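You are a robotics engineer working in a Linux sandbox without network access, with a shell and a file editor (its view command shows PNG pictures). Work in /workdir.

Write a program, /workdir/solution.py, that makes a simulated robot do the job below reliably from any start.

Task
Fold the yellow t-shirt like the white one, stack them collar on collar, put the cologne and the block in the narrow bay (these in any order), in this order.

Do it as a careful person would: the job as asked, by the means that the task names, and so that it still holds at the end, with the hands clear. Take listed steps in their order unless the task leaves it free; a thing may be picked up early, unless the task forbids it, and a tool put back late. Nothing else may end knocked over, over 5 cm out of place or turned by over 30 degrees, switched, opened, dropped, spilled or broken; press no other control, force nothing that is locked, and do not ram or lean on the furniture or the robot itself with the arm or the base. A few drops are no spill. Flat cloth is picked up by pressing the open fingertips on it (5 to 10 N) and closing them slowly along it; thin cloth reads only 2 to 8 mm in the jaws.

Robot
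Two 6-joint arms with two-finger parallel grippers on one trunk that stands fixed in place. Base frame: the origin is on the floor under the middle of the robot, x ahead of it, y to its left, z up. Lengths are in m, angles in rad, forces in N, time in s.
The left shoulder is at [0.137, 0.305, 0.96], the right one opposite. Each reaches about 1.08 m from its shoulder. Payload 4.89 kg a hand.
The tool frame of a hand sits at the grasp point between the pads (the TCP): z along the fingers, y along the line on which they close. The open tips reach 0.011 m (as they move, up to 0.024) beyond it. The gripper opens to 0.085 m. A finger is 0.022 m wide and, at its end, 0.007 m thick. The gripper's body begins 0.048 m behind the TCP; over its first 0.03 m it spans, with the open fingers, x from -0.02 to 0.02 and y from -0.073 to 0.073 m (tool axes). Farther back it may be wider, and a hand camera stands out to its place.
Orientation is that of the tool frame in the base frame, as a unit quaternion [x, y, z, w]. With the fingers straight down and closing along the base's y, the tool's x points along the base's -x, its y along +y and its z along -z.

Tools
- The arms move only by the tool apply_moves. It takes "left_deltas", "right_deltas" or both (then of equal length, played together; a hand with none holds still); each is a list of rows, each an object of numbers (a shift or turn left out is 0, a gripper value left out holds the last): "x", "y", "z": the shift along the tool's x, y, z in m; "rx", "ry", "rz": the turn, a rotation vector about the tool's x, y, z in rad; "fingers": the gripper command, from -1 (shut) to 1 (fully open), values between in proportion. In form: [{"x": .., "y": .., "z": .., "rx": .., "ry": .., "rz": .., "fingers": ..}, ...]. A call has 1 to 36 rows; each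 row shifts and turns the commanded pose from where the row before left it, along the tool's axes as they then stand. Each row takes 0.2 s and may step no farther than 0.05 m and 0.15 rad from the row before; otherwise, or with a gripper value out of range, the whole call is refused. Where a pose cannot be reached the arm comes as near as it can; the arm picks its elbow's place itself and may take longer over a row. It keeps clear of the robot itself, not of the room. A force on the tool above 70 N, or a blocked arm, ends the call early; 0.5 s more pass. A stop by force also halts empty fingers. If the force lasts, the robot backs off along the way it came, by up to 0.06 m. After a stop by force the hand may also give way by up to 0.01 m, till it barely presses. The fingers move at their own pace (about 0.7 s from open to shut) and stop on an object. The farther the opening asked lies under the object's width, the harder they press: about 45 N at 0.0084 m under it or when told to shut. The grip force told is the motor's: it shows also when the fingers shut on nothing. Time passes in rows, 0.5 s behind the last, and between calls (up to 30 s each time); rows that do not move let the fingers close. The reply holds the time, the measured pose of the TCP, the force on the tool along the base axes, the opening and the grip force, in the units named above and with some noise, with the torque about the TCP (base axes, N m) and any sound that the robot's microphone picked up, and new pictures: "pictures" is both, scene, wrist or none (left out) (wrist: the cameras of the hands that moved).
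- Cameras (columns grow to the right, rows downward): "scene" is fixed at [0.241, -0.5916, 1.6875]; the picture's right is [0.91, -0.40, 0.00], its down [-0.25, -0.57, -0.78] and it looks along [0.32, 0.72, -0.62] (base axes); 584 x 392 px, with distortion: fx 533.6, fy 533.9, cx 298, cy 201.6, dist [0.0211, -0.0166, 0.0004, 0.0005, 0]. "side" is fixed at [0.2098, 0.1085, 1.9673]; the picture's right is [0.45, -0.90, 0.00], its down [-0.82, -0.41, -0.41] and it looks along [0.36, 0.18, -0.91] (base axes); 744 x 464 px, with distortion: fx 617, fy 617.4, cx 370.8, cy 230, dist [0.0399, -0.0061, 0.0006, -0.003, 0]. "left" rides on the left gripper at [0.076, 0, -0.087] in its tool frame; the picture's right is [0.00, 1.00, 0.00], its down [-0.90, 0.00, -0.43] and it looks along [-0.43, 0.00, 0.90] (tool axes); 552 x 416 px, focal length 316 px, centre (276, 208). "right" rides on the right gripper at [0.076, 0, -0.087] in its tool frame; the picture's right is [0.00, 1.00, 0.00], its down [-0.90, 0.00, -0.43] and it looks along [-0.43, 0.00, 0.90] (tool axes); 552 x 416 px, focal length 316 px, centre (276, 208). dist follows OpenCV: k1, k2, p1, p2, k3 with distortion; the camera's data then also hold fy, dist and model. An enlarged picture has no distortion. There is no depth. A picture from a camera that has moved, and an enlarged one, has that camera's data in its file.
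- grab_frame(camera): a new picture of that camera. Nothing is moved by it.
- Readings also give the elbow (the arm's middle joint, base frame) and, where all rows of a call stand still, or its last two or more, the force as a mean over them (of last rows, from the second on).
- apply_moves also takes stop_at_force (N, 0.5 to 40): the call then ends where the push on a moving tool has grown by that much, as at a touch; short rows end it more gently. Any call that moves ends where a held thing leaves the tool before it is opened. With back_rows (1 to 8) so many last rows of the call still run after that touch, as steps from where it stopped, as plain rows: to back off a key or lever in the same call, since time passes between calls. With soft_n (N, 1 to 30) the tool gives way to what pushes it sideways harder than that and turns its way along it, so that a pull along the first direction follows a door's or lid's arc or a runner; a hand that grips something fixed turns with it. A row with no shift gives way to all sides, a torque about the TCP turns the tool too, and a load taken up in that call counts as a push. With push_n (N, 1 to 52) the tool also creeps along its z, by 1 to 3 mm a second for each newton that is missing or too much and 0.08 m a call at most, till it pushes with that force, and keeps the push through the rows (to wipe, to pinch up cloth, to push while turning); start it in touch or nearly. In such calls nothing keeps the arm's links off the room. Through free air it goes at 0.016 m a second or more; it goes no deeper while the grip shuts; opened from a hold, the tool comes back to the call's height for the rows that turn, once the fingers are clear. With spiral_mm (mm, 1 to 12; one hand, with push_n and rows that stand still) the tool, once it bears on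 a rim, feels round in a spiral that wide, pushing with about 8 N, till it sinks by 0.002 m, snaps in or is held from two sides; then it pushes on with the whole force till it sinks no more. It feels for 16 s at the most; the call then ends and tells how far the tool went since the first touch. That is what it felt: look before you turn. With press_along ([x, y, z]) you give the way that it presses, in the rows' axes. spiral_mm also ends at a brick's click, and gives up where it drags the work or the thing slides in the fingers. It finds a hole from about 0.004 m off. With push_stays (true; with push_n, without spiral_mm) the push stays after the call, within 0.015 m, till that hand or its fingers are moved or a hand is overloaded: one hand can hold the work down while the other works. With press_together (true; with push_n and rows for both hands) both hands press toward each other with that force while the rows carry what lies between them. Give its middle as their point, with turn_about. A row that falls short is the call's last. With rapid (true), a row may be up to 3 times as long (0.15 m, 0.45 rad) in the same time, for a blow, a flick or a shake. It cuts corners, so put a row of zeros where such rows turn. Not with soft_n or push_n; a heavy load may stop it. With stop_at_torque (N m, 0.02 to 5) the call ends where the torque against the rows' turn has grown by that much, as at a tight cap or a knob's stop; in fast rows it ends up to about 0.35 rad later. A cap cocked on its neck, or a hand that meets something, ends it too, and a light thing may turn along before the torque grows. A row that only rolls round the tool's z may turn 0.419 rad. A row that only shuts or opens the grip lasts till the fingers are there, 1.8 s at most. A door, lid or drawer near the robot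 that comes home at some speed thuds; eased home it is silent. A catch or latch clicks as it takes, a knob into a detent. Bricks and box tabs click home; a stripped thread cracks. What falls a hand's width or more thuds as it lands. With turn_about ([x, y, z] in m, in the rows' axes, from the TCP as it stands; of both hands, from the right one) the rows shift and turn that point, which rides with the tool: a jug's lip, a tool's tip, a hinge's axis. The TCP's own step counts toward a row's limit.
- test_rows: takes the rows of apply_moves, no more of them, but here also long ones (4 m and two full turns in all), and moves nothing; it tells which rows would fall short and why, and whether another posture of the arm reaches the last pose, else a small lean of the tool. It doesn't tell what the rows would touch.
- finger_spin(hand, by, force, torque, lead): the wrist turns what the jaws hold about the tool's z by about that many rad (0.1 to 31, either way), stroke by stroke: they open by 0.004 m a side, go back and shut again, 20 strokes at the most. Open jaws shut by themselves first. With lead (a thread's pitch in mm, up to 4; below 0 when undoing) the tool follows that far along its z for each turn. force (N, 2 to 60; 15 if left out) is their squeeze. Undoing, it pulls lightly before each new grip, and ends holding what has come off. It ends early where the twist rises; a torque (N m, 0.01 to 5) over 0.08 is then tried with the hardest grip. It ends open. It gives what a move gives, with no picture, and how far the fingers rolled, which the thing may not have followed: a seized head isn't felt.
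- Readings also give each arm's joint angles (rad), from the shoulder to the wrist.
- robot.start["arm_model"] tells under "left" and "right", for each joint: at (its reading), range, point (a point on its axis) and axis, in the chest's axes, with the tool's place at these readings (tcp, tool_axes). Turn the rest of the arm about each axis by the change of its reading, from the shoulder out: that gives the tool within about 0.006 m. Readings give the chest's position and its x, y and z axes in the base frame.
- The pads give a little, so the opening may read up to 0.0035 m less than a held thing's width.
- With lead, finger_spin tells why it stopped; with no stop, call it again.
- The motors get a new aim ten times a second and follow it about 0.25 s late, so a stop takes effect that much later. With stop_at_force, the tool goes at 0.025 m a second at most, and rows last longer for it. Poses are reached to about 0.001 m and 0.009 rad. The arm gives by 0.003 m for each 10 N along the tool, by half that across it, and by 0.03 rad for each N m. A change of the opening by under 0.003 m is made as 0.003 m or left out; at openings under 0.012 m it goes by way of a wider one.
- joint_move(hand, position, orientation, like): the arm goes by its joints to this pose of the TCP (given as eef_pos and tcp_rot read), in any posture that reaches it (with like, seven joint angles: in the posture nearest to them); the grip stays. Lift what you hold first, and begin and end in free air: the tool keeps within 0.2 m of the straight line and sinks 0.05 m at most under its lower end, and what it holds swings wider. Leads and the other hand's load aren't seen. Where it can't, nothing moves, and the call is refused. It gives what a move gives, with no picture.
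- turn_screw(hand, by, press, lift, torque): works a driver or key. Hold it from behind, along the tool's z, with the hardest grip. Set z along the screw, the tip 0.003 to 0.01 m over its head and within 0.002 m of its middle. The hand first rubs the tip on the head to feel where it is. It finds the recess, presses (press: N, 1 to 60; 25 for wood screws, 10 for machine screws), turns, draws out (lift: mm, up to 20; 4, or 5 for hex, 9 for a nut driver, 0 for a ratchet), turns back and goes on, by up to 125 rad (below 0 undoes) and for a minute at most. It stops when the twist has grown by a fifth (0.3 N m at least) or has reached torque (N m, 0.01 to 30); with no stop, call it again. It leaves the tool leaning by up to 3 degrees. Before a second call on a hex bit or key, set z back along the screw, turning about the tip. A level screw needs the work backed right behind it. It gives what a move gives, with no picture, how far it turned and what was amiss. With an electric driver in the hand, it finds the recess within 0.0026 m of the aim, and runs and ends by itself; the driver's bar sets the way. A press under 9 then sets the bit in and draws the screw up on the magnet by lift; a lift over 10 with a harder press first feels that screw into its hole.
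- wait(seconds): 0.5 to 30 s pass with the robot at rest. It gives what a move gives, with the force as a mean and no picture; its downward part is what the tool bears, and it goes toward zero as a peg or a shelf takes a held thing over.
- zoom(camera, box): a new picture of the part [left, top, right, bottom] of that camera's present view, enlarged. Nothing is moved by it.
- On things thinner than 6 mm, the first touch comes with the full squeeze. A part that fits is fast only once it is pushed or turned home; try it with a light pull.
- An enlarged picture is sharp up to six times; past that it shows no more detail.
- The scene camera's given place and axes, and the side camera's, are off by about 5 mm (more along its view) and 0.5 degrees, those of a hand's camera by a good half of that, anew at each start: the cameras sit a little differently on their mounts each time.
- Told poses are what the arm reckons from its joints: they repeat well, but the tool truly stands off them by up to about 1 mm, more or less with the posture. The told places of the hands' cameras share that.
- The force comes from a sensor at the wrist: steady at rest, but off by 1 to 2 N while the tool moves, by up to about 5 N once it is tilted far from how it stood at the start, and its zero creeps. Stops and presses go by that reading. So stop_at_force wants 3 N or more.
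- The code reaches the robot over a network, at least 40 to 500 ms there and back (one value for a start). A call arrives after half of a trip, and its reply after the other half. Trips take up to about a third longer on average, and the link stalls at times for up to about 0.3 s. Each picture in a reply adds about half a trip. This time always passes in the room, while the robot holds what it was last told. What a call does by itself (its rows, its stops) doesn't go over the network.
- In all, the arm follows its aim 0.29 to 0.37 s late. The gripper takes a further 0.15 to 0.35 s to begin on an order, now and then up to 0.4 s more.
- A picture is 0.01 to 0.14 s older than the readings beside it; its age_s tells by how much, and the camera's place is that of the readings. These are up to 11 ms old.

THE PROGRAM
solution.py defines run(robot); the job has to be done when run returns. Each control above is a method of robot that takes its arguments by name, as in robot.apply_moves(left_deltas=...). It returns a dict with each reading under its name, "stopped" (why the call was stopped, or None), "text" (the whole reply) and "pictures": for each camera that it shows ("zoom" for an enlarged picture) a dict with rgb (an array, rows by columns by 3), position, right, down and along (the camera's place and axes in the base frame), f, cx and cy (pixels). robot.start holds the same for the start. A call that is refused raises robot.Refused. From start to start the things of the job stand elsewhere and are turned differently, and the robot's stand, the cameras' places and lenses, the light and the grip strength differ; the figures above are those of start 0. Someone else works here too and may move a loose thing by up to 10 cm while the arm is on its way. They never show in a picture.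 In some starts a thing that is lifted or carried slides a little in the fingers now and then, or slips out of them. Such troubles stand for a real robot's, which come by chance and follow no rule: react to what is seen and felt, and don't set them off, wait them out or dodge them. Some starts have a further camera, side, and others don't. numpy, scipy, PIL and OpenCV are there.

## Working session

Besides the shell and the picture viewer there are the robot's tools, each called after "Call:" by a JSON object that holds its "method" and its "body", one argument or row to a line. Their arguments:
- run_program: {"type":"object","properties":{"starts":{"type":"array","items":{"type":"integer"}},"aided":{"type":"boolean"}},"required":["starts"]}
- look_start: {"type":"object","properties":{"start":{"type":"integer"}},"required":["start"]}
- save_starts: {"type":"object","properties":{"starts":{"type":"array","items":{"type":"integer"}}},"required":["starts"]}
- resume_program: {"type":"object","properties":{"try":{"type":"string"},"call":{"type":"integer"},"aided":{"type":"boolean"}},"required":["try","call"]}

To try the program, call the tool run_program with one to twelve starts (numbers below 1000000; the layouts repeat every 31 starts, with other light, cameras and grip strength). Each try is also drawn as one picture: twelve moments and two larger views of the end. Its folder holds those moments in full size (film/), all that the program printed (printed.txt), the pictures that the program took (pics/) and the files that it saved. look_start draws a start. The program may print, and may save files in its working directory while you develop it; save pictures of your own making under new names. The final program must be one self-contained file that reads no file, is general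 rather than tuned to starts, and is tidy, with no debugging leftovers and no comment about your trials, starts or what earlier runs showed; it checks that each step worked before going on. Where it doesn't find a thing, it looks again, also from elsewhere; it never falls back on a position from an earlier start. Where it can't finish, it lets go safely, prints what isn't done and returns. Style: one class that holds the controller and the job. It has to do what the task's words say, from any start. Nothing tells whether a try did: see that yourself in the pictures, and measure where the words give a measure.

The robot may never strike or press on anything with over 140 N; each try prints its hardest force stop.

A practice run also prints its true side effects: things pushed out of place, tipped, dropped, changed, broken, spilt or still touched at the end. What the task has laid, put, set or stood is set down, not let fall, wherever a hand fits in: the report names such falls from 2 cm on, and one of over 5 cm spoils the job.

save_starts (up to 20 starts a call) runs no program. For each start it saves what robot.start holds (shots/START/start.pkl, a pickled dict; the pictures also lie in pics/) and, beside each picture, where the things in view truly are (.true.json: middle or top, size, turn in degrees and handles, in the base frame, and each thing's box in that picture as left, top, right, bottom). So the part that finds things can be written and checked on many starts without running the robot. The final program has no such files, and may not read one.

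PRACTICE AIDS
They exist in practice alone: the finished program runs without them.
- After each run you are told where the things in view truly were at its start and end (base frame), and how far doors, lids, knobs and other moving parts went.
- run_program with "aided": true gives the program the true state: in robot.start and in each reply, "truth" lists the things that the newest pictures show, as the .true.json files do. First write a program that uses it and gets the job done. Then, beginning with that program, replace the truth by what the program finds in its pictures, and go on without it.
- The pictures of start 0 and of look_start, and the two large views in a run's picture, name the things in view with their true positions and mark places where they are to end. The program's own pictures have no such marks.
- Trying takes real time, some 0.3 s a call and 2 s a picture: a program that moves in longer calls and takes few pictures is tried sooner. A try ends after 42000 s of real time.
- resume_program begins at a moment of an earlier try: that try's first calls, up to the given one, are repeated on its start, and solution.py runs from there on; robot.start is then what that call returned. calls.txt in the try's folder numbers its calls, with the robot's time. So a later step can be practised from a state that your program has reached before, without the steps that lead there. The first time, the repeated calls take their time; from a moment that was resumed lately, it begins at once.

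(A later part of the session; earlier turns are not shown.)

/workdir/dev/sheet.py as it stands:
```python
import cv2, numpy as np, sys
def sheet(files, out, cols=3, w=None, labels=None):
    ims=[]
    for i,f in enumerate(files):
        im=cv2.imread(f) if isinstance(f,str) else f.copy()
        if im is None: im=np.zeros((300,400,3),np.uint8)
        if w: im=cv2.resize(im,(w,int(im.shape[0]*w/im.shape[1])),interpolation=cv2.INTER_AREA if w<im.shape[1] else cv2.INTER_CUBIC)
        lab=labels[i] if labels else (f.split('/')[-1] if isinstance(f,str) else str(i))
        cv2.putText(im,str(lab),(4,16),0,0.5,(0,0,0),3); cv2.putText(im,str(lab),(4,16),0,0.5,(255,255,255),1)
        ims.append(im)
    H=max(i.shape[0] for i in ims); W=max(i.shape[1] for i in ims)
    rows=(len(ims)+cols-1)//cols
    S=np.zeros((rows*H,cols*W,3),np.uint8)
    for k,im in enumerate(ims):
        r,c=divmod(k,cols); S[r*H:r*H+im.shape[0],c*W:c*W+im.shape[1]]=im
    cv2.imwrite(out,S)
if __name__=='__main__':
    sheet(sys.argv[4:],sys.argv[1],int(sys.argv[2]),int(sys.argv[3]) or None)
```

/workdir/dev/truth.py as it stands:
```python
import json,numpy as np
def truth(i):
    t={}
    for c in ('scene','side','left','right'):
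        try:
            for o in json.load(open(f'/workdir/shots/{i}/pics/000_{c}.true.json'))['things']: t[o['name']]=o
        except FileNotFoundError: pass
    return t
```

```bash
cd /workdir; cat src/c_things.py
```

```text
    # ---------------------------------------------------------------- survey

    def survey(self):
        """Find the table, its height, the tray and the loose things."""
        pictures = [self.prepare(picture, camera) for camera, picture in self.state['pictures'].items()]
        heap = self.unproject(*self.search('yellow', pictures), self.z + 0.025)
        tray = self.unproject(*self.search('teal', pictures), self.z + 0.015)
        views = {self.nearer_hand(heap): heap}
        self.travel({hand: self.view_pose(hand, views[hand], 0.5) if hand in views else self.home(hand)
                     for hand in HANDS}, 0.26)
        close = self.snap(self.nearer_hand(heap))
        pixel = self.blob(close, 'yellow')
        if pixel is None:
            raise Failed('the yellow t-shirt is not where it seemed to be')
        self.shirt_at = self.unproject(close, pixel, self.z + 0.025)
        pictures += [close, self.look(tray, 0.45), self.snap('scene')]
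        self.fit_table(pictures, self.shirt_at)
        self.fit_tray(pictures[-2], tray)
        self.feel_table(pictures[-3:-1])
        self.find_tray(tray, pictures[-2])
        far_end = self.shirt_at + 0.25 * unit(self.shirt_at - self.tray['centre'])
        pictures.append(self.look(far_end, 0.5))
        self.fit_table(pictures, self.shirt_at)
        for name in ('cologne', 'block'):
            self.find_thing(name, [pictures[-1], self.balanced(close, None)])

    def search(self, colour, pictures):
        """A picture that shows a colour and the pixel; the hands look around if the fixed cameras do not."""
        for picture in pictures:
            if picture.get('dist') is not None and self.blob(picture, colour) is not None:
                return picture, self.blob(picture, colour)
        for bearing in (0.0, 0.5, -0.5):
            for hand in HANDS:
                picture = self.look(self.arms[hand]['base'][:2] + 0.75 * heading(bearing), 0.5, hand)
                if self.blob(picture, colour) is not None:
                    return picture, self.blob(picture, colour)
        raise Failed('nothing %s in sight' % colour)

    def feel_table(self, pictures):
        """Take the table's height by touching a bare place of it."""
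        grid = self.grid(self.shirt_at, 1.2, 0.005)
        bare = np.zeros(grid.shape[:2], bool)
        for picture in pictures:
            rgb, valid = self.rectify(picture, grid, self.z)
            plain = np.ptp(rgb, axis=-1) < 0.2 * rgb.max(-1)
            bare |= morph(valid & plain & (self.table_margin(grid) > 0), cv2.MORPH_ERODE, 8)
        room = ndimage.distance_transform_edt(bare) * 0.005 + 0.04
        if self.tray:
            room = np.minimum(room, self.outside(self.tray, grid))
        reach = np.minimum(*(self.distance(hand, grid) for hand in HANDS))
        worth = np.where(bare & (self.on_table(grid)[..., 1] < self.table['size'][1] - 0.2), np.minimum(room, 0.12), -1)
        spot = grid[np.unravel_index((worth - np.maximum(reach - 0.85, 0) - 0.01 * reach).argmax(), worth.shape)]
        hand = self.nearer_hand(spot)
        above = self.pose(hand, at_height(spot, self.z + 0.12), self.bearing(hand, spot), opening=0.0)
        self.travel({hand: self.within_reach(hand, above)})
        if not self.touch_down([hand], 0.24):
            raise Failed('the table was not felt')
        self.z = self.now(hand)[2] + 0.0003 * self.state[hand + '_force'][2]
        self.note('the table is %.3f m high' % self.z)

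    def find_tray(self, near, picture=None):
        """Measure tray, bay and white shirt, looking again from other places until a picture shows them well."""
        for height, shift in ((0.45, 0.0), (0.52, 0.0), (0.5, 0.08), (0.5, -0.08), (0.42, 0.0)):
            picture = picture or self.look(near + shift * self.table['axes'][1], height)
            if self.fit_tray(picture, near) and self.fit_pile(picture):
                return
            near, picture = self.tray['centre'] if self.tray else near, None
        raise Failed('the tray with the white t-shirt was not found')

    def find_thing(self, name, pictures=()):
        """Locate the block or the cologne on the table, looking along all of it if need be."""
        places = [self.things[name]['place']] if name in self.things else []
        places += [self.table['corner'] + self.table['size'] * [u, v] @ self.table['axes']
                   for v in (0.35, 0.7) for u in (0.6, 0.85, 0.35, 0.1)]
        pictures = list(pictures)
        while pictures or places:
            quality, place, yaw = self.fit_thing(name, pictures.pop(0) if pictures else self.look(places.pop(0), 0.45))
            if quality > 0.6:
                self.things[name] = dict(place=place, yaw=yaw)
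                return
        raise Failed('the %s was not found standing on the table' % name)

    # ---------------------------------------------------------------- the cologne and the block

    def clearance(self, poses, ignore=None):
        """Least distance of fingers, knuckles and camera from the tray and the loose things."""
        tcp, turn = self.frame(poses)
        gap = poses[..., 6, None, None] / 2
        fixed = np.array([[x, side * y, z] for side in (-1, 1) for x in (-1, 1) for x, y, z in (
            (0.011 * x, 0.008, 0.022), (0.011 * x, 0.016, -0.012), (0.02 * x, 0.034, -0.05))]
            + [CAMERA + [0.02, y, 0.015] for y in (-0.025, 0.025)] + [[0.045, 0, -0.15], [0.045, 0, -0.22]])
        spread = np.sign(fixed[:, 1:2]) * (np.arange(len(fixed)) < 12)[:, None] * [0, 1, 0]
        points = tcp[..., None, :] + np.einsum('...ij,...kj->...ki', turn, fixed + gap * spread)
        height = points[..., 2] - self.z
        gaps = [np.maximum(self.outside(self.tray, points[..., :2]), height - TRAY_HEIGHT)] if ignore != 'tray' else []
        for name, thing in self.things.items():
            if name != ignore:
                top = BLOCK_SIDE if name == 'block' else BOTTLE_HEIGHT
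                gaps.append(np.maximum(length(points[..., :2] - thing['place']) - 0.028, height - top))
        return np.min(gaps, axis=(0, -1)) if gaps else np.ones(poses.shape[:-1])

    def upright_poses(self, hand, place, z, yaws, tilts, opening):
        """All combinations of yaws and tilts at one place."""
        yaws, tilts = np.meshgrid(self.bearing(hand, place) + wrap(yaws - self.bearing(hand, place)), tilts, indexing='ij')
        poses = np.zeros(yaws.shape + (7,))
        poses[..., :3], poses[..., 3], poses[..., 6] = at_height(place, z), yaws, opening
        poses[..., 4:6] = tilts[..., None] * heading(yaws)
        return poses

    def plan_carry(self, name, hand, goal, in_bay=False):
        """Grip and set-down poses with the same tilt, so that the thing stays upright; (cost, grip, set-down)."""
        thing, tilts = self.things[name], np.arange(0.0, 0.66, 0.05)
        any_yaw = np.radians(np.arange(0, 360, 10))
        z, size = (0.011, BLOCK_SIDE) if name == 'block' else (0.03, 2 * BOTTLE_RADIUS)
        grips = self.upright_poses(hand, thing['place'], self.z + z,
                                   thing['yaw'] + np.arange(4) * np.pi / 2 if name == 'block' else any_yaw, tilts, size + 0.026)
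        downs = self.upright_poses(hand, goal, self.z + z + in_bay * TRAY_FLOOR,
                                   angle_of(self.tray['along']) + any_yaw, tilts, size + 0.012)

        def cost(poses, room):
            lifted = poses + np.eye(7)[2] * 0.06
            good = self.feasible(hand, poses) & self.feasible(hand, lifted) & (room > 0.003)
            turn = abs(poses[..., 3] - self.bearing(hand, poses))
            return np.where(good, 0.08 * turn + 25 * np.maximum(0.025 - room, 0), np.inf)

        pick = cost(grips, self.clearance(grips, name)) + tilts
        if self.shirt_outline is not None and not in_bay:
            tips = grips[..., None, :2] + left_of(heading(grips[..., None, 3])) * (size / 2 + 0.018) * [[1], [-1]]
            pick += 25 * np.maximum(0.025 - length(tips[..., None, :] - self.shirt_outline).min((-1, -2)), 0)
        if in_bay:
            others = {other: thing for other, thing in self.things.items() if other != name}
            self.things, known = others, self.things
            put = cost(downs, self.clearance(downs, 'tray'))
            self.things = known
            askew = abs(heading(downs[..., 3]) @ self.bay['along'])
            put += np.where(askew < 0.55, askew, np.inf)
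        else:
            put = cost(downs, self.clearance(downs, name))
        tilt = (pick.min(0) + put.min(0)).argmin()
        return (pick[:, tilt].min() + put[:, tilt].min(),
                grips[pick[:, tilt].argmin(), tilt], downs[put[:, tilt].argmin(), tilt])

    def carry(self, name, goal, in_bay=False):
        """Pick up the block or the cologne and stand it at the goal; false if the grip failed or was lost."""
        size = BLOCK_SIDE if name == 'block' else 2 * BOTTLE_RADIUS
        for _ in range(4):
            (cost, grip, down), hand = min(((self.plan_carry(name, h, goal, in_bay), h) for h in HANDS),
                                           key=lambda plan: plan[0][0])
            if not np.isfinite(cost):
                raise Failed('no hand can take the %s there' % name)
            above = self.shifted(grip, z=self.z + (0.1 if name == 'block' else 0.125), opening=OPEN)
            self.travel({hand: self.within_reach(hand, above)})
            fit, before = self.fit_thing(name, self.snap(hand)), self.things[name]['place']
            if fit[0] < 0.6:
                self.find_thing(name)
                continue
            self.things[name] = dict(place=fit[1], yaw=fit[2])
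            if length(fit[1] - before) < 0.015:
                break
        else:
            return False
        cost, grip, down = self.plan_carry(name, hand, goal, in_bay)
        if not np.isfinite(cost):
            return False
        self.move({hand: [self.within_reach(hand, self.shifted(grip, z=above[2] - 0.02))]})
        if self.move({hand: [self.shifted(grip, [0, 0, 0.05]), grip]}, stop_at_force=8):
            self.let_go(hand, grip[6])
            return False
        self.move({hand: [self.shifted(grip, opening=size - 0.012)]}, rest=4)
        self.move({hand: [self.shifted(grip, [0, 0, 0.02], opening=size - 0.012)]})
        if not size - 0.008 < self.width(hand) < size + 0.005:
            self.touch_down([hand], 0.02)
            self.let_go(hand, grip[6])
            return False
        way = self.carry_route(name, hand, grip, down)
        self.move({hand: [self.shifted(pose, opening=size - 0.012) for pose in way]}, speed=0.15)
        held = self.width(hand) > size - 0.01
        if held:
            self.move({hand: [self.shifted(down, [0, 0, -0.008], opening=size - 0.012)]}, speed=0.05, stop_at_force=4)
            held = self.width(hand) > size - 0.01
        self.things[name] = dict(place=self.now(hand)[:2], yaw=self.things[name]['yaw'] + down[3] - grip[3])
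        self.let_go(hand, down[6])
        return held

    def carry_route(self, name, hand, grip, down):
        """Poses for a carried thing: low over the bare table, higher over what lies in the way."""
        poses = np.linspace(grip, down, int(length(down[:2] - grip[:2]) / 0.03) + 2)
        poses[:, 4:6] = length(grip[4:6]) * heading(poses[:, 3])
        places, rise = poses[:, :2], np.full(len(poses), 0.02)
        rise[self.outside(self.tray, places) < 0.06] = TRAY_HEIGHT + 0.025
        if self.shirt_outline is not None:
            rise[length(places[:, None] - self.shirt_outline).min(1) < 0.075] = self.shirt_top + 0.02
        for other, thing in self.things.items():
            if other != name:
                top = (BLOCK_SIDE if other == 'block' else BOTTLE_HEIGHT) + 0.02
                rise = np.where(length(places - thing['place']) < 0.085, np.maximum(rise, top), rise)
        poses[:, 2] = grip[2] + ndimage.maximum_filter1d(rise, 3)
        return [*poses, self.shifted(down, [0, 0, 0.022])]

    def let_go(self, hand, opening):
        """Open the jaws, then lift the hand clear."""
        pose = self.shifted(self.now(hand), opening=opening)
        self.move({hand: [pose]}, rest=3)
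        self.move({hand: [self.shifted(pose, [0, 0, 0.04]), self.within_reach(hand, self.shifted(pose, z=self.z + 0.15))]})

    def clear_work_area(self):
        """Park the cologne and the block where neither the shirt nor the hands will touch them."""
        busy = [self.shirt_outline[::4], np.linspace(self.shirt_at, self.pile['centre'], 6)]
        for side in (1, -1):
            plan = self.plan_lay(HEM_HOLD, side, things=False)
            busy += [plan['cover']] + [point + back * unit(self.arms[hand]['base'][:2] - point) for back in (0.1, 0.2)
                                       for hand in HANDS for point in [np.array(plan[hand])]]
        busy = np.concatenate(busy)
        spots = self.grid(self.shirt_at, 2.0, 0.02).reshape(-1, 2)
        spots = spots[(self.table_margin(spots) > 0.045) & (self.outside(self.tray, spots) > 0.055)]
        reach = {hand: self.distance(hand, spots) for hand in HANDS}
        fetchable = np.any([(reach[h] < 0.97) & (reach[h] > 0.35) for h in HANDS
                            if self.distance(h, self.bay['centre']) < 0.95], 0)
        room = np.minimum(length(spots[:, None] - busy).min(1), 0.2)
        for name in sorted(self.things, key=lambda n: length(self.things[n]['place'] - self.shirt_at), reverse=True):
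            for _ in range(4):
                place = self.things[name]['place']
                other, = (thing['place'] for n, thing in self.things.items() if n != name)
                worth = np.where(fetchable & (length(spots - other) > 0.11), room - 0.06 * length(spots - place), -1)
                ready = min(self.plan_carry(name, hand, self.bay['centre'], True)[0] for hand in HANDS) < np.inf
                if ready and length(place - busy).min() > min(0.15, room[worth.argmax()] - 0.025):
                    break
                goal = next((spots[i] for i in np.argsort(-worth)[:200]
                             if min(self.plan_carry(name, hand, spots[i])[0] for hand in HANDS) < 1.0), None)
                if goal is None:
                    break
                self.note('parking the %s' % name)
                if self.carry(name, goal):
                    break
                self.find_thing(name)
```

```bash
cd /workdir; cat src/d_cloth.py src/e_open.py
```

```text
    # ---------------------------------------------------------------- seeing the shirt

    def see_shirt(self):
        """A map of the yellow shirt from above, pieced together from as many views as it takes."""
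        hand = self.nearer_hand(self.shirt_at)
        self.travel({h: self.view_pose(h, self.shirt_at, 0.52) if h == hand else self.home(h) for h in HANDS}, 0.1)
        picture = self.snap(hand)
        if self.blob(picture, 'yellow') is None:
            self.shirt_at = self.unproject(*self.search('yellow', [self.snap('scene')]), self.z + 0.01)
            picture = self.look(self.shirt_at, 0.52)
            hand = self.nearer_hand(self.shirt_at)
        grid = self.grid(self.shirt_at, 0.9, MAP_STEP)
        rgb, valid = self.rectify(picture, grid, self.z + 0.004)
        for _ in range(4):
            mask = self.shirt_mask(rgb, valid)
            if not mask.any():
                raise Failed('the yellow t-shirt is out of sight')
            self.sharpen(hand, picture, grid, rgb, mask)
            cut = morph(mask, cv2.MORPH_DILATE, 4) & ~valid
            if cut.sum() < 40:
                break
            picture = self.look(grid[largest(cut)].mean(0), 0.52, hand)
            more, seen = self.rectify(picture, grid, self.z + 0.004)
            rgb[seen & ~valid] = more[seen & ~valid]
            valid |= seen
        view = self.describe(grid, rgb, self.shirt_mask(rgb, valid))
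        self.shirt_at, self.shirt_outline = grid[view['mask']].mean(0), view['outline'][::4]
        return view

    def describe(self, grid, rgb, mask):
        """The map with the shirt's outline (anticlockwise, a point every 2 mm) and its stitched edges."""
        rim = max(cv2.findContours(mask.astype(np.uint8), cv2.RETR_EXTERNAL, cv2.CHAIN_APPROX_NONE)[0], key=len)
        rim = ndimage.gaussian_filter1d(self.place_of(grid, rim[:, 0]), 2, axis=0, mode='wrap')
        if (left_of(rim) * np.roll(rim, -1, 0)).sum() < 0:
            rim = rim[::-1]
        run = np.concatenate([[0], np.cumsum(length(np.diff(rim, axis=0)))])
        outline = np.stack([np.interp(np.arange(0, run[-1], 0.002), run, rim[:, k]) for k in (0, 1)], -1)
        inward = left_of(unit(np.roll(outline, -5, 0) - np.roll(outline, 5, 0)))
        light = np.log(np.maximum(rgb[..., :2].sum(-1), 0) + 8)
        depths = np.arange(0.002, 0.0215, 0.001)
        places = (outline[:, None, None] + depths[:, None, None] * inward[:, None, None]
                  + np.linspace(-0.006, 0.006, 7)[:, None] * left_of(inward)[:, None, None])
        profile = self.sample(grid, light, places).mean(-1)
        groove = np.minimum(profile[:, :-6], profile[:, 6:]) - profile[:, 3:-3]
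        groove = ndimage.maximum_filter1d(groove, 3, axis=1)
        stitch = ndimage.median_filter(groove, (11, 1), mode='wrap').max(1)
        return dict(grid=grid, rgb=rgb, mask=mask, outline=outline, inward=inward, stitch=stitch,
                    area=mask.sum() * MAP_STEP ** 2)

    def sample(self, grid, image, places):
        cells = self.cell_of(grid, places)
        return ndimage.map_coordinates(image, [cells[..., 1], cells[..., 0]], order=1, mode='nearest')

    @staticmethod
    def stitched_edges(view, shortest=0.025):
        """Index ranges of the outline along which a row of stitches runs: cuffs and hem."""
        on = ndimage.minimum_filter1d(ndimage.maximum_filter1d(view['stitch'] > STITCH, 7, mode='wrap'), 7, mode='wrap')
        order = np.roll(np.arange(len(on)), -on.argmin())
        labels, count = ndimage.label(on[order])
        runs = [order[labels == label] for label in range(1, count + 1)]
        return [run for run in runs if len(run) * 0.002 >= shortest]

    def shirt_mask(self, rgb, valid):
        yellow = morph(self.coloured(rgb, 'yellow') & valid, cv2.MORPH_OPEN, 2)
        yellow |= self.coloured(rgb, 'orange') & valid & morph(yellow, cv2.MORPH_CLOSE, 25)
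        return ndimage.binary_fill_holes(largest(morph(yellow, cv2.MORPH_CLOSE, 1)))

    def sharpen(self, hand, picture, grid, rgb, mask):
        """Redraw the shirt's part of the map from an enlarged picture."""
        pixels = self.project(picture, at_height(grid[mask][::20], self.z))
        size = np.array(picture['rgb'].shape[1::-1])
        box = np.concatenate([np.clip(pixels.min(0) - 12, 0, size - 40), np.clip(pixels.max(0) + 12, 40, size)])
        zoomed = self.prepare(self.robot.zoom(camera=hand, box=[int(v) for v in box])['pictures']['zoom'], hand)
        more, seen = self.rectify(zoomed, grid, self.z + 0.004)
        rgb[seen] = more[seen]

    @staticmethod
    def corners(view):
        """The outline's convex corners, each with the way into the cloth and the stitching that leads up to it."""
        outline, count = view['outline'], len(view['outline'])
        back, ahead = (unit(np.roll(outline, shift, 0) - outline) for shift in (12, -12))
        turn = wrap(angle_of(ahead) - angle_of(-back))
        found = []
        for i in np.flatnonzero((turn == ndimage.maximum_filter1d(turn, 21, mode='wrap')) & (turn > 0.65)):
            sides = [np.median(view['stitch'][(i + sign * np.arange(4, 20)) % count]) for sign in (-1, 1)]
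            found.append(dict(index=i, point=outline[i], inward=unit(back[i] + ahead[i]), turn=turn[i],
                              stitch=max(sides), edge=(back[i], ahead[i])[int(sides[1] > sides[0])]))
        return found

    @staticmethod
    def pattern():
        """Points round the flat shirt with their inward normals, the names of their edges and their sides."""
        rows = []
        for side in (1, -1):
            for name, a, b in zip(EDGES, PATTERN * [1, side], PATTERN[1:] * [1, side]):
                count = int(round(length(b - a) / 0.008))
                rows += [(a + (b - a) * (i + 0.5) / count, -side * left_of(unit(b - a)), name, side) for i in range(count)]
        return [np.array(column) for column in zip(*rows)]

    def fit_pattern(self, view):
        """Lay the flat pattern over the part of the shirt that matches it best, and tell which edges lie in place."""
        points, normals, names, sides = self.pattern()
        stitched = np.isin(names, ('hem', 'cuff', 'collar'))
        weights = np.where(stitched, 1.6, 1.0)
        outline, inward, marked = view['outline'], view['inward'], view['stitch'] > STITCH
        low = outline.min(0) - 0.6
        guesses = []
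        for angle in np.radians(np.arange(0, 360, 5)):
            axes = np.array([heading(angle), left_of(heading(angle))])
            i, k = np.nonzero((normals @ axes @ inward[::4].T > 0.975) & (stitched[:, None] == marked[::4]))
            cells = ((outline[::4][k] - (points[i] - [0.25, 0]) @ axes - low) / 0.012).astype(int)
            votes = np.zeros((180, 180))
            np.add.at(votes, tuple(cells.T), weights[i])
            votes = ndimage.uniform_filter(votes, 2)
            peak = np.unravel_index(votes.argmax(), votes.shape)
            guesses.append((votes[peak], angle, low + np.array(peak) * 0.012 - 0.25 * axes[0]))
        tree = spatial.cKDTree(np.hstack([outline, 0.02 * inward]))
        inner = view['grid'][::10, ::10][view['mask'][::10, ::10]]
        hull = np.concatenate([PATTERN, PATTERN[::-1] * [1, -1]]).astype(np.float32)
        fits = []
        for _, angle, origin in sorted(guesses, key=lambda guess: -guess[0])[:14]:
            for reach in (0.025, 0.02, 0.016, 0.014, 0.014, 0.014):
                axes = np.array([heading(angle), left_of(heading(angle))])
                placed, facing = origin + points @ axes, normals @ axes
                miss, nearest = tree.query(np.hstack([placed, 0.02 * facing]))
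                agree = np.where(marked[nearest] == stitched, 1.0, 0.35)
                pull = weights * agree * np.maximum(1 - (miss / reach) ** 2, 0)
                slopes = np.column_stack([facing, (left_of(placed - placed.mean(0)) * facing).sum(1)])
                gaps = ((outline[nearest] - placed) * facing).sum(1)
                step = np.linalg.solve((slopes.T * pull) @ slopes + np.diag([0.3, 0.3, 0.005]), slopes.T @ (pull * gaps))
                origin, angle = origin + step[:2] + step[2] * left_of(origin - placed.mean(0)), angle + step[2]
            stray = sum(cv2.pointPolygonTest(hull, tuple(map(float, p)), True) < -0.015 for p in (inner - origin) @ axes.T)
            in_place = {(name, side): np.mean(((miss < 0.018) & (marked[nearest] | ~stitched))[(names == name) & (sides == side)])
                        for name in set(EDGES) for side in (1, -1)}
            fits.append(dict(score=(pull.sum() - 0.12 * stray) / weights.sum(), origin=origin, axes=axes, in_place=in_place))
        return max(fits, key=lambda fit: fit['score'])

    # ---------------------------------------------------------------- handling cloth

    def pinch_pose(self, hand, place, across=None, opening=0.04, strictness=1.0):
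        """(cost, pose) for pinching the cloth at a place, with the jaws closing along 'across' if they can."""
        yaws = (0.0 if across is None else angle_of(across)) + np.radians(np.arange(0, 360, 7.5))
        tilts = np.arange(-0.5, 0.76, 0.05)
        poses = self.upright_poses(hand, place, self.z + 0.002, yaws, tilts, opening)
        room = self.clearance(poses)
        cost = 0.6 * abs(tilts) + 0.1 * abs(poses[..., 3] - self.bearing(hand, place)) + 30 * np.maximum(0.015 - room, 0)
        if across is not None:
            cost += strictness * 2 * np.arcsin(np.minimum(abs(heading(poses[..., 3]) @ unit(across)), 1)) ** 2
        cost[~self.feasible(hand, poses, 0.005) | (room < 0.003)] = np.inf
        best = np.unravel_index(cost.argmin(), cost.shape)
        return cost[best], poses[best]

    def contact(self, pose, opening):
        """The pose with this opening, raised or lowered so that its lowest fingertip is at the pose's height."""
        facing = heading(pose[3])
        rise = 0.011 * abs(pose[4:6] @ facing) + (opening / 2 + 0.004) * abs(pose[4:6] @ left_of(facing))
        return self.shifted(pose, [0, 0, 0.9 * rise - 1.6 * opening ** 2], opening=opening)

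    def pinch(self, poses, thickness=0.008):
        """Press the open fingertips on the cloth and close them along it; true if all hands hold cloth."""
        self.travel({hand: self.contact(self.shifted(pose, z=self.z + thickness + 0.002), pose[6])
                     for hand, pose in poses.items()}, 0.1)
        for hand in poses:
            self.touch_down([hand], thickness + 0.01)
        paths = {}
        for hand, pose in poses.items():
            down = self.now(hand)
            paths[hand] = [self.shifted(down, [0, 0, 1.6 * (1 - part ** 2) * pose[6] ** 2 - 0.0015], opening=pose[6] * part)
                           for part in (0.65, 0.3, 0.0)]
        self.move(paths, rest=2)
        return all(self.holds_cloth(hand) for hand in poses)

    def holds_cloth(self, hand):
        return self.width(hand) > 0.0008

    def release(self, hands, opening=0.04):
        """Open the jaws where they stand, which spreads the pinched pleat again, and lift the hands."""
        paths = {}
        for hand in hands:
            pose = self.now(hand)
            pose[2] -= self.contact(pose, 0.0)[2] - pose[2]
            paths[hand] = [self.contact(pose, opening * part) for part in (0.5, 1.0)]
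            paths[hand] += [paths[hand][-1]] + [self.shifted(paths[hand][-1], [0, 0, rise]) for rise in (0.015, 0.09)]
        self.move(paths)

    def drag(self, place, goal, hand):
        """Pull the cloth at a place across the table to the goal."""
        cost, pose = self.pinch_pose(hand, place)
        if not np.isfinite(cost):
            raise Failed('the shirt is out of reach')
        if self.pinch({hand: pose}, 0.02):
            shut = self.shifted(pose, opening=0.0)
            end = self.pose(hand, at_height(goal, self.z + 0.012), pose[3], opening=0.0)
            self.move({hand: [self.shifted(shut, z=self.z + 0.04), self.within_reach(hand, self.shifted(end, z=self.z + 0.04)),
                              self.within_reach(hand, end)]}, speed=0.18)
            self.shirt_at = self.shirt_at + (goal - place) / 2
        self.release([hand])

    def bring_within_reach(self, place, hand):
        """Let the other hand pull a place of the cloth to where this hand can pinch it."""
        helper, = set(HANDS) - {hand}
        spots = self.grid(place, 1.2, 0.01).reshape(-1, 2)
        spots = spots[(self.table_margin(spots) > 0.05) & (self.outside(self.tray, spots) > 0.06)
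                      & (self.distance(helper, spots) < 1.02)]
        cost = length(spots - place) + 5 * np.maximum(self.distance(hand, spots) - 0.985, 0)
        self.note('pulling the shirt within reach of the %s hand' % hand)
        self.drag(place, spots[cost.argmin()], helper)

    def plan_lay(self, hold, side=None, span=None, things=True):
        """Where two hands best lay down a hanging shirt; side tells to which side of their line it comes to lie."""
        span, travel = span or hold['span'], hold['hang']
        half = np.array(hold['half'])
        shape = np.concatenate([half, half[::-1] * [1, -1]])
        rim = [np.linspace(a, b, 4)[:-1] for a, b in zip(shape, np.roll(shape, -1, 0))]
        shape = np.concatenate(rim + [(shape + shape.mean(0)) / 2, [shape.mean(0)]])
        trunk = np.clip(shape, [-1, -0.15], [1, 0.15])
        ends = self.grid(self.table['corner'] + self.table['size'] / 2 @ self.table['axes'], 1.4, 0.015).reshape(-1, 2)
        ends = ends[(self.table_margin(ends) > 0) & (self.outside(self.tray, ends) > 0.02)
                    & (np.maximum(*(self.distance(hand, ends) for hand in HANDS)) < 1.25)]
        plans = []
        for angle in np.radians(np.arange(0, 360, 5)):
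            axes = np.array([heading(angle), left_of(heading(angle))])
            for sign in (side,) if side else (1, -1):
                across = {'left': sign * axes[1], 'right': -sign * axes[1]}
                if (across['left'] @ unit(self.arms['left']['base'] - self.arms['right']['base'])[:2]) < 0.1:
                    continue
                last = {hand: ends + across[hand] * span / 2 for hand in HANDS}
                first = {hand: last[hand] - travel * axes[0] for hand in HANDS}
                slack = np.min([np.minimum(1.05 - self.distance(hand, last[hand]), 1.085 - self.distance(hand, first[hand]))
                                for hand in HANDS], 0)
                keep = np.flatnonzero(slack > -0.12)
                if not len(keep):
                    continue
                cover = ends[keep, None] + shape @ axes
                limits = [slack[keep], self.table_margin(cover).min(1) + 0.03, self.outside(self.tray, cover).min(1),
                          self.table_margin(ends[keep, None] + trunk @ axes).min(1) - 0.005,
                          1.04 - np.minimum(*(self.distance(hand, cover) for hand in HANDS)).max(1)]
                limits += [self.table['size'][1] - 0.07 - self.on_table(points[hand][keep])[:, 1]
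                           for points in (first, last) for hand in HANDS]
                if things:
                    limits += [length(cover - thing['place']).min(1) - 0.045 for thing in self.things.values()]
                worst = np.min(limits, 0)
                best = np.argsort(-worst)[:12]
                stations = {}
                for hand in HANDS:
                    places = np.linspace(at_height(first[hand][keep[best]], self.z + travel),
                                         at_height(last[hand][keep[best]], self.z), 4)
                    lean = np.clip(0.3 + 3 * (self.distance(hand, places) - 0.8), 0, 0.7 + 2 * (places[..., 2] - self.z))
                    bearing = self.bearing(hand, places)[..., None]
                    stations[hand] = np.concatenate([places, bearing, lean[..., None] * heading(bearing[..., 0]), 0 * bearing], -1)
                worst = np.minimum(worst[best], self.arm_gap(stations).min(0))
                i, k = best[worst.argmax()], keep[best[worst.argmax()]]
                plans.append(dict(slack=worst.max(), side=sign, along=axes[0], cover=cover[i],
                                  **{hand: (first[hand][k], last[hand][k]) for hand in HANDS}))
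        if not plans:
            raise Failed('there is no room to spread the shirt')
        plan = max(plans, key=lambda plan: plan['slack'])
        for _ in range(10):
            back = {hand: plan[hand][0] - 0.01 * plan['along'] for hand in HANDS}
            if all(0.42 < self.distance(hand, back[hand]) < 1.08 and self.outside(self.tray, back[hand]) > 0.05
                   and self.on_table(back[hand])[1] < self.table['size'][1] - 0.07 for hand in HANDS):
                plan.update({hand: (back[hand], plan[hand][1]) for hand in HANDS})
        return plan

    def spread(self, poses, hold, side=None, thickness=0.008):
        """Lift the shirt with both hands, pull it taut between them and lay it down flat."""
        span = length(poses['left'][:2] - poses['right'][:2])
        line = angle_of(poses['left'][:2] - poses['right'][:2])
        plan = self.plan_lay(hold, side)
        if not self.pinch(poses, thickness):
            self.release(HANDS)
            return False

        def held(middle, direction, width, height):
            """Both hands' poses for a hold of this width; they turn with the line between them."""
            result = {}
            for hand, sign in zip(HANDS, (1, -1)):
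                pose = self.pose(hand, at_height(middle + sign * width / 2 * heading(direction), self.z + height), 0.0, opening=0.0)
                bearing = self.bearing(hand, pose)
                pose[3] = bearing + np.clip(poses[hand][3] + wrap(direction - line) - bearing, -2.7, 2.7)
                pose[4:6] = -sign * min(height, 0.15) * heading(direction)
                result[hand] = self.within_reach(hand, pose)
            return result

        def play(*stages, **options):
            return self.move({hand: [stage[hand] for stage in stages] for hand in HANDS}, **options)

        first, last = (np.array(plan['left']) + plan['right']) / 2
        direction, top = angle_of(plan['left'][0] - plan['right'][0]), hold['hang'] + 0.02
        start, over = (poses['left'][:2] + poses['right'][:2]) / 2, (first + last) / 2
        span = min(span - 0.015, hold['span'])
        taut = held(over, direction, hold['longest'], top)
        loose = held(over, direction, span, top)
        for hand in HANDS:
            loose[hand][3:6] = taut[hand][3:6]
        play({hand: self.shifted(self.now(hand), [0, 0, 0.03]) for hand in HANDS},
             held(0.6 * start + 0.4 * over, line + 0.25 * wrap(direction - line), span, 0.55 * top), loose)
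        play({hand: self.shifted(self.now(hand), taut[hand][:3] - loose[hand][:3]) for hand in HANDS}, stop_at_force=3.5)
        span = length(self.now('left')[:2] - self.now('right')[:2]) - 0.012
        self.note('the shirt hangs %.2f m wide' % span)
        if abs(span - hold['span']) > 0.025:
            plan = self.plan_lay(hold, plan['side'], span)
            first, last = (np.array(plan['left']) + plan['right']) / 2
            direction = angle_of(plan['left'][0] - plan['right'][0])
        stages = [held(first + part * (last - first), direction, span, height)
                  for part, height in ((0, top), (0.22, top - 0.06), (0.66, 0.5 * top), (0.95, 0.045), (1, 0.015), (1, 0.005))]
        stages[-1] = {hand: self.contact(self.shifted(stages[-2][hand], z=self.z + 0.003), 0.0) for hand in HANDS}
        play(*stages)
        held_on = all(self.holds_cloth(hand) for hand in HANDS)
        self.release(HANDS)
        self.shirt_at, self.shirt_top = plan['cover'][-1], 0.04
        return held_on

    # ---------------------------------------------------------------- opening the shirt out

    def share_out(self, places, directions, opening=0.04, strictness=0.3):
        """Which hand takes which of two places: (place for each hand, pose for each hand or None if out of reach)."""
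        plans = []
        for order in ((0, 1), (1, 0)):
            mine = {hand: places[i] for hand, i in zip(HANDS, order)}
            grips = {hand: self.pinch_pose(hand, places[i], directions[i], opening, strictness) for hand, i in zip(HANDS, order)}
            cost = sum(min(grips[hand][0], 3 + 10 * max(self.distance(hand, mine[hand]) - 1.0, 0)) for hand in HANDS)
            cost -= 1.5 * unit(mine['left'] - mine['right']) @ unit(self.arms['left']['base'] - self.arms['right']['base'])[:2]
            plans.append((cost, mine, {hand: pose if np.isfinite(c) else None for hand, (c, pose) in grips.items()}))
        return min(plans, key=lambda plan: plan[0])[1:]

    def hang_by(self, places, directions, hold, flip=None, thickness=0.008, opening=0.036):
        """Spread the shirt from two places, or first bring one of them within reach; true if it was spread."""
        mine, poses = self.share_out(places, directions, opening)
        for hand in HANDS:
            if poses[hand] is None:
                self.bring_within_reach(mine[hand], hand)
                return False
        side = np.sign(left_of(sum(places) / 2 - self.shirt_at) @ (mine['left'] - mine['right']))
        return self.spread(poses, hold, None if flip is None else int(-side if flip else side), thickness)

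    def shake_out(self, view):
        """Hang the shirt by two far-apart corners, stitched ones if they show, and lay it down."""
        corners = self.corners(view)
        pair = max(((a, b) for i, a in enumerate(corners) for b in corners[:i]),
                   key=lambda pair: length(pair[0]['point'] - pair[1]['point']) + sum(3 * min(c['stitch'], 0.085) for c in pair))
        self.note('hanging the shirt by two corners')
        return self.hang_by([c['point'] + 0.022 * c['inward'] for c in pair], [c['edge'] for c in pair], CORNER_HOLD, thickness=0.016)

    def edge_grip(self, view, point, inset=0.013):
        """A place just inside the outline next to a point, and the outline's direction there."""
        i = length(view['outline'] - point).argmin()
        return view['outline'][i] + inset * view['inward'][i], left_of(view['inward'][i])

    def face_up(self, view):
        """Whether the print on the shirt's front shows."""
        return (self.coloured(view['rgb'], 'orange') & morph(view['mask'], cv2.MORPH_ERODE, 4)).sum() > 120
```

```bash
cd /workdir; cat dev/devjob.py dev/e7.py dev/build.sh dev/lib.py dev/show.py dev/rows.py dev/t_room.py dev/t_plan.py
```

```text
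import time, pickle, traceback
np.set_printoptions(precision=3, suppress=True, linewidth=200)
class Counted:
    def __init__(s,r): s.r=r; s.n=0; s.start=r.start; s.Refused=r.Refused
    def __getattr__(s,k):
        f=getattr(s.r,k)
        def g(**a): s.n+=1; return f(**a)
        return g
class Dev(Job):
    def __init__(s, robot):
        s.t0=time.time(); s.truth={}; s.n=0; Job.__init__(s, Counted(robot)); s.read(robot.start)
    def read(s, reply):
        t=reply.get('truth')
        if t:
            for o in (t['things'] if isinstance(t,dict) else t): s.truth[o['name']]=o
        if reply.get('stopped') and 'as much as was asked' not in reply['stopped']: s.note('STOP '+reply['stopped'][:110])
        if 'left_eef_pos' in reply and len(reply['text'].split('clock:')[0])>3 and not reply.get('stopped'): s.note('TEXT '+reply['text'].split('clock:')[0][:150])
        return Job.read(s, reply)
    def note(s, text):
        with open('log.txt','a') as f: f.write('%5.0f|%4.0f %s\n'%(s.state['clock'],time.time()-s.t0,text))
    def move(s, paths, **kw):
        r=Job.move(s, paths, **kw)
        if not r:
            for h in paths:
                e=length(s.now(h)[:3]-paths[h][-1][:3])
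                if e>0.012: s.note('  off by %.3f %s at %s'%(e,h,paths[h][-1]))
        return r
    def pinch(s, poses, *a, **k):
        r=Job.pinch(s, poses, *a, **k); s.note('  pinch '+' '.join('%s z%.0f t%.1f w%.0f F%.0f'%(h[0],1000*(s.now(h)[2]-s.z),length(s.now(h)[4:6]),1000*s.width(h),s.state[h+'_force'][2]) for h in poses)); return r
    def see_shirt(s):
        v=Job.see_shirt(s); s.n+=1; y=s.truth.get('yellow t-shirt')
        pickle.dump(dict(centre=v['grid'].mean((0,1)),rgb=np.clip(v['rgb'],0,255).astype(np.uint8),mask=np.packbits(v['mask']),truth=y,table=s.table,tray=s.tray,pile=s.pile,bay=s.bay,gains=s.gains,call=s.robot.n,things=s.things,z=s.z,clock=s.state['clock']),open('see%02d.pkl'%s.n,'wb'))
        s.note('  see%02d area %.4f %s call %d'%(s.n,v['area'],(y['lies_open'],y['top_z']) if y else '',s.robot.n)); return v
    def report(s):
        T=s.truth
        for n,t in s.things.items():
            if n in T: print('   ',n,t['place'],'err',t['place']-T[n]['centre'][:2],'tilt',T[n]['tilt'])
        if 'narrow bay' in T: print('    bay err',s.bay['centre']-T['narrow bay']['top'][:2],s.bay['size'],'pile err',s.pile['centre']-T['folded white t-shirt']['centre'][:2],s.pile['size'],'%.1f'%(np.degrees(angle_of(s.pile['along']))-T['narrow bay']['yaw']),'table',s.table['corner'],s.table['size'])
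def run(robot):
    import os; S=int(os.getcwd().split('start')[-1])
    j=Dev(robot); j.survey(); j.see_shirt(); j.clear_work_area()
    for k in range(4):
        if j.shake_out(j.see_shirt()): break
    X={0:.115,4:.115,2:.115,20:.17,6:.17,9:.17,1:.14,16:.14}[S]
    for k in range(3):
        v=j.see_shirt(); F=j.fit_pattern(v); j.note('score %.2f up %d'%(F['score'],j.face_up(v)))
        if F['score']<.22: j.shake_out(v); continue
        y=np.interp(X,[.054,.135,.244],[.44,.402,.32]); G=[j.edge_grip(v,F['origin']+np.array([y,s*X])@F['axes']) for s in(1,-1)]
        H=dict(SHOULDER_HOLD,span=2*X-.03,longest=2*X+.09,hang=y-.01,half=(PATTERN[1:7]-[y-.01,0])[::-1])
        if j.hang_by([g[0] for g in G],[g[1] for g in G],H,flip=j.face_up(v)): break
    for k in range(2):
        v=j.see_shirt(); F=j.fit_pattern(v); j.note('score %.2f up %d'%(F['score'],j.face_up(v)))
        c=np.array(j.truth['yellow t-shirt']['own_corners'])[:2,:2]; e=unit(c[1]-c[0]); n=left_of(e)*np.sign(left_of(e)@(j.shirt_at-c[0]))
        if j.hang_by([c[0]+.024*e+.013*n,c[1]-.024*e+.013*n],[e,e],HEM_HOLD,flip=j.face_up(v)): break
    j.see_shirt()
#!/bin/bash
# usage: build.sh [dev tail]
cd /workdir; cat src/[a-y]_*.py ${1:-src/z_run.py} > solution.py; python3 -m py_compile solution.py
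import glob,pickle,sys,time,json
sys.path.insert(0,'/workdir/dev')
from sheet import sheet
from truth import truth
exec(''.join(open(f).read() for f in sorted(glob.glob('/workdir/src/[a-y]_*.py'))))
np.set_printoptions(precision=3,suppress=True,linewidth=220)
class Fake:
    def __init__(s,i): s.start=pickle.load(open(f'/workdir/shots/{i}/start.pkl','rb'))
def bgr(a): return np.clip(a,0,255).astype(np.uint8)[...,::-1].copy()
def poly(j,im,grid,pts,col,closed=True,t=1): cv2.polylines(im,[np.round(j.cell_of(grid,pts)).astype(np.int32)],closed,col,t)
def boxpts(b): return b['centre']+np.array([[1,1],[1,-1],[-1,-1],[-1,1]])*b['size']/2@np.array([b['along'],left_of(b['along'])])
def tablepts(t): return t['corner']+np.array([[0,0],[1,0],[1,1],[0,1]])*t['size']@t['axes']
def loadpic(f):
    d=json.load(open(f[:-4]+'.json')); p={k:(np.array(v) if isinstance(v,list) else v) for k,v in d.items()}
    p['rgb']=cv2.imread(f)[...,::-1].copy(); h,w=p['rgb'].shape[:2]; fr=np.ones((h,w),bool)
    if f.endswith(('left.png','right.png')): fr[255:,:175]=False; fr[255:,385:]=False
    p['free']=fr; return p
def loadsee(f):
    d=pickle.load(open(f,'rb')); n=d['rgb'].shape[0]; grid=Job.grid(d['centre'],n*MAP_STEP+1e-6,MAP_STEP); mask=np.unpackbits(d['mask'])[:n*n].reshape(n,n)>0
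    o=max(cv2.findContours(mask.astype(np.uint8),cv2.RETR_EXTERNAL,cv2.CHAIN_APPROX_NONE)[0],key=len)
    v=dict(grid=grid,rgb=d['rgb'].astype(np.float32),mask=mask,outline=Job.place_of(grid,o[:,0]),area=mask.sum()*1e-6)
    import re; j=Job(Fake(int(re.search(r'start(\d+)',f).group(1))%31))
    for k in('table','tray','pile','things','z'): setattr(j,k,d[k])
    v=j.describe(grid,v['rgb'],mask); j.shirt_at=grid[mask].mean(0); j.shirt_outline=v['outline'][::8]
    return j,v,d
def cropsee(j,v,im,size=0.6,out=None):
    c=j.cell_of(v['grid'],(v['outline'].min(0)+v['outline'].max(0))/2); n=int(size*1000); r=cv2.getRectSubPix(im,(n,n),(float(c[0]),float(c[1])))
    return cv2.resize(r,(out,out),interpolation=cv2.INTER_AREA) if out else r
from lib import *
import re
size=float(sys.argv[1]); out=int(sys.argv[2]); cols=int(sys.argv[3]); ims=[];labs=[]
for f in sys.argv[4:]:
    j,v,d=loadsee(f); im=bgr(v['rgb']*190/np.median(v['rgb'][v['mask']][:,0]))
    if d['truth']:
        y=d['truth']
        k='own_corners'
        for n,c in enumerate(y[k]): cv2.circle(im,tuple(int(x) for x in j.cell_of(v['grid'],c[:2])),4,[(0,0,255),(255,0,255),(255,0,0),(255,255,0)][n],-1)
    for r in j.stitched_edges(v): poly(j,im,v['grid'],v['outline'][r]-0.003*v['inward'][r],(0,200,0),False,2)
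    for c in j.corners(v): q=tuple(int(x) for x in j.cell_of(v['grid'],c['point'])); cv2.circle(im,q,3,(0,0,0),-1); cv2.putText(im,'%d'%(1000*c['stitch']),(q[0]+4,q[1]),0,0.5,(0,0,200))
    t0=time.time(); F=j.fit_pattern(v); poly(j,im,v['grid'],F['origin']+np.concatenate([PATTERN,PATTERN[::-1]*[1,-1]])@F['axes'],(255,0,0))
    for pts,col in d.get('marks',[]): poly(j,im,v['grid'],np.array(pts),col,False,1)
    ims.append(cropsee(j,v,im,size,out)); labs.append(re.sub(r'.*runs/|start|see|.pkl','',f)+' %.3f s%.2f'%(v['area'],F['score']))
sheet(ims,'/workdir/view/a.png',cols,labels=labs)
from lib import *
import re
# usage: rows.py run first px starts...
run,first,px=sys.argv[1],int(sys.argv[2]),int(sys.argv[3]); R=[]
for s in sys.argv[4:]:
    row=[]
    for f in sorted(glob.glob(f'/workdir/runs/{run}_start{s}/see*.pkl'))[first-1:]:
        j,v,d=loadsee(f); im=bgr(v['rgb']*190/np.median(v['rgb'][v['mask']][:,0])); y=d['truth']
        for pts,col in d.get('marks',[]): poly(j,im,v['grid'],np.array(pts),col,False,2)
        im=cropsee(j,v,im,0.6,px); cv2.putText(im,'%s/%s %s'%(s,f[-6:-4],y['lies_open'] if y else ''),(3,14),0,.5,(255,0,0),1); row.append(im)
    R.append(row)
n=max(map(len,R)); cv2.imwrite('/workdir/view/a.png',np.hstack([np.vstack(r+[np.zeros((px,px,3),np.uint8)]*(n-len(r))) for r in R]))
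from lib import *
T=pickle.load(open('/workdir/dev/tables.pkl','rb'))
def setup(i):
    j=Job(Fake(i)); j.z=0.74; j.table=T[i]; t=truth(i); b=t['narrow bay']; d=heading(np.radians(b['yaw'])); c=np.array(b['top'][:2])
    j.tray=dict(centre=c+0.14*d,along=d,size=np.array([0.362,0.246])); j.pile=dict(centre=c+0.177*d,along=d,size=np.array([0.229,0.189]))
    j.bay=dict(centre=c,along=left_of(d),size=np.array([0.24,0.076])); return j,t
if __name__=='__main__':
  ims=[]
  for i in range(31):
    j,t=setup(i)
    uv=np.stack(np.meshgrid(np.arange(0.2,1.2,0.015),np.arange(-0.1,0.62,0.015)),-1).reshape(-1,2); M=j.table['corner']+uv@j.table['axes']
    g=j.grid([0.8,0],1.8,0.007); im=np.zeros(g.shape[:2]+(3,),np.uint8); poly(j,im,g,tablepts(j.table),(200,200,200)); poly(j,im,g,boxpts(j.tray),(200,200,0))
    out=[]
    for name,sep,trav,foot,col in(('hem',0.27,0.33,[(0.01,.15),(-.22,.15),(-.23,.2),(-.32,.24),(-.38,.07)],(0,255,255)),('slv',0.42,0.28,[(0.01,.23),(-.08,.2),(-.33,.15)],(0,100,255))):
        F=np.array(foot+[(a,-b) for a,b in foot[::-1]]); Fd=np.concatenate([np.linspace(a,b,4) for a,b in zip(F,np.roll(F,-1,0))])
        res=[]
        for th in np.radians(np.arange(-180,180,10)):
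            d=heading(th); A=np.array([d,left_of(d)]); P=M[:,None]+Fd@A
            room=np.minimum(j.table_margin(P).min(1),j.outside(j.tray,P).min(1)-0.01)
            for s in(1,-1):
                r=np.max([j.distance(h,M+k*s*sep/2*A[1]-b*d) for h,k in(('left',1),('right',-1)) for b in(0,trav)],0)
                far=np.minimum(j.distance('left',P),j.distance('right',P)).max(1)
                sl=np.minimum(np.minimum(room,1.04-r),1.04-far); k=sl.argmax(); res.append((sl[k],s,th,M[k],A))
        for s in(1,-1):
            b=max([r for r in res if r[1]==s],key=lambda r:r[0]); out.append('%s%+d %.3f@%4.0f'%(name,s,b[0],np.degrees(wrap(b[2]-angle_of(j.table['axes'][0])))))
            if s==1: poly(j,im,g,b[3]+F@b[4],col)
    print(i,' | '.join(out)); ims.append(im[:,30:220])
  sheet(ims,'/workdir/view/a.png',11)
from t_room import *
ims=[]
for i in range(31):
    j,t=setup(i); out=[]; t0=time.time()
    g=j.grid([0.8,0],1.8,0.007); im=np.zeros(g.shape[:2]+(3,),np.uint8); poly(j,im,g,tablepts(j.table),(200,200,200)); poly(j,im,g,boxpts(j.tray),(200,200,0))
    for name,H in(('cor',CORNER_HOLD),('sho',SHOULDER_HOLD),('hem',HEM_HOLD)):
        out.append(name)
        for sd in(1,-1):
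            p=j.plan_lay(H,sd); out.append('%3.0f'%(1000*p['slack']))
            if name=='sho': poly(j,im,g,p['cover'][:-1],(0,255,255) if sd==1 else (0,0,255))
    print('%2d'%i,' '.join(out),end='\n' if i%3==2 else ' | '); ims.append(im[:,30:220])
print(time.time()-t0); sheet(ims[:22],'/workdir/view/a.png',11)
```

View /workdir/start0/pics/000_side.png

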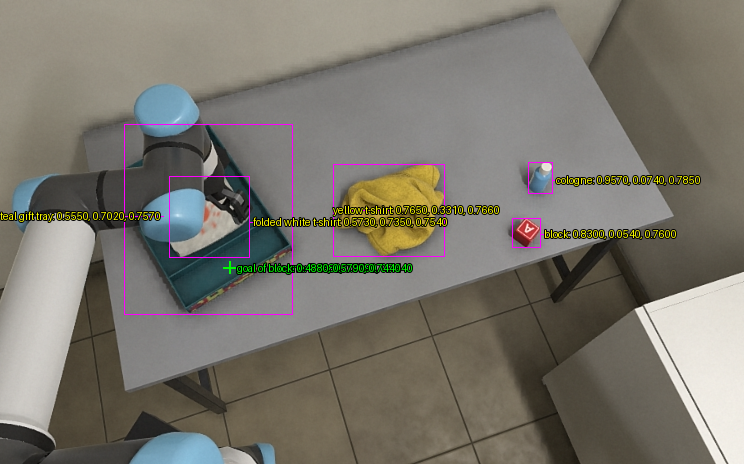

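```bash
cd /workdir/dev; python3 rows.py 012 2 230 0 6 16 9 20 4; ls ../runs | tail -12; cat ../runs/012_start6/log.txt; python3 -c "
from lib import *
import pprint
pprint.pprint(truth(0))"
```

```text
009_start4
010_start4
010_start6
011_start4
012_start0
012_start1
012_start16
012_start2
012_start20
012_start4
012_start6
012_start9
   19|  14 the table is 0.739 m high
   30|  25   see01 area 0.0354 (0.24, 0.813) call 14
   30|  26 parking the block
   55|  45 parking the cologne
   79|  65   see02 area 0.0354 (0.24, 0.813) call 37
   79|  65 hanging the shirt by two corners
   93| 215   pinch l z5 t0.2 w4 F2 r z5 t0.0 w4 F4
  101| 360 the shirt hangs 0.38 m wide
  113| 479   see03 area 0.1063 (0.71, 0.776) call 48
  113| 479 score 0.44 up 0
  113| 479 pulling the shirt within reach of the left hand
  131| 645   pinch r z3 t0.1 w4 F2
  140| 704   see04 area 0.0837 (0.57, 0.777) call 56
  140| 704 score 0.27 up 0
  158| 896   pinch l z8 t0.3 w4 F2 r z3 t0.0 w4 F2
  164| 973 the shirt hangs 0.37 m wide
  180|1081   see05 area 0.1287 (0.85, 0.767) call 70
  180|1081 score 0.49 up 0
  192|1157   pinch l z3 t0.0 w3 F2 r z2 t0.0 w3 F2
  198|1226 the shirt hangs 0.25 m wide
  214|1318   see06 area 0.1279 (0.84, 0.772) call 84
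{'ball of jute twine': {'box': [239, 321, 289, 379],
                        'centre': [0.771, -0.474, 0.837],
                        'foot_top_z': [0.8, 0.874],
                        'name': 'ball of jute twine',
                        'size': [0.077, 0.077, 0.074],
                        'tilt': 0,
                        'yaw': -117.0},
 'block': {'box': [531, 319, 552, 351],
           'centre': [0.83, 0.054, 0.76],
           'foot_top_z': [0.74, 0.78],
           'name': 'block',
           'size': [0.04, 0.04, 0.04],
           'tilt': 0,
           'yaw': 76.0},
 'box lid': {'box': [0, 125, 47, 228],
             'centre': [0.459, -0.785, 0.897],
             'foot_top_z': [0.871, 0.923],
             'name': 'box lid',
             'size': [0.139, 0.139, 0.052],
             'tilt': 0,
             'yaw': -135.0},
 'cologne': {'centre': [0.957, 0.074, 0.785],
             'foot_top_z': [0.74, 0.83],
             'name': 'cologne',
             'size': [0.036, 0.036, 0.09],
             'tilt': 0,
             'yaw': 121.0},
 'folded white t-shirt': {'centre': [0.573, 0.735, 0.754],
                          'foot_top_z': [0.744, 0.765],
                          'name': 'folded white t-shirt',
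                          'size': [0.189, 0.229, 0.021],
                          'tilt': 0,
                          'yaw': -29.0},
 'gift box': {'box': [0, 80, 80, 230],
              'centre': [0.459, -0.785, 0.848],
              'foot_top_z': [0.8, 0.897],
              'name': 'gift box',
              'size': [0.131, 0.131, 0.097],
              'tilt': 0,
              'yaw': -135.0},
 'narrow bay': {'name': 'narrow bay',
                'size': [0.076, 0.24],
                'top': [0.488, 0.579, 0.744],
                'yaw': 61.0},
 'teal gift tray': {'centre': [0.555, 0.702, 0.757],
                    'foot_top_z': [0.74, 0.774],
                    'name': 'teal gift tray',
                    'size': [0.246, 0.362, 0.034],
                    'tilt': 0,
                    'yaw': -29.0},
 'toy car': {'box': [101, 220, 196, 293],
             'centre': [0.615, -0.629, 0.831],
             'foot_top_z': [0.8, 0.862],
             'name': 'toy car',
             'size': [0.125, 0.062, 0.062],
             'tilt': 0,
             'yaw': -126.0},
 'yellow t-shirt': {'centre': [0.765, 0.331, 0.766],
                    'corners': [[0.65, 0.309, 0.745],
                                [0.748, 0.232, 0.771],
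                                [0.896, 0.299, 0.747],
                                [0.742, 0.444, 0.748]],
                    'lies_open': 0.24,
                    'name': 'yellow t-shirt',
                    'neck': [0.709, 0.432, 0.741],
                    'own_corners': [[0.784, 0.334, 0.741],
                                    [0.726, 0.368, 0.741],
                                    [0.69, 0.389, 0.745],
                                    [0.858, 0.299, 0.741]],
                    'top_z': 0.813}}
```

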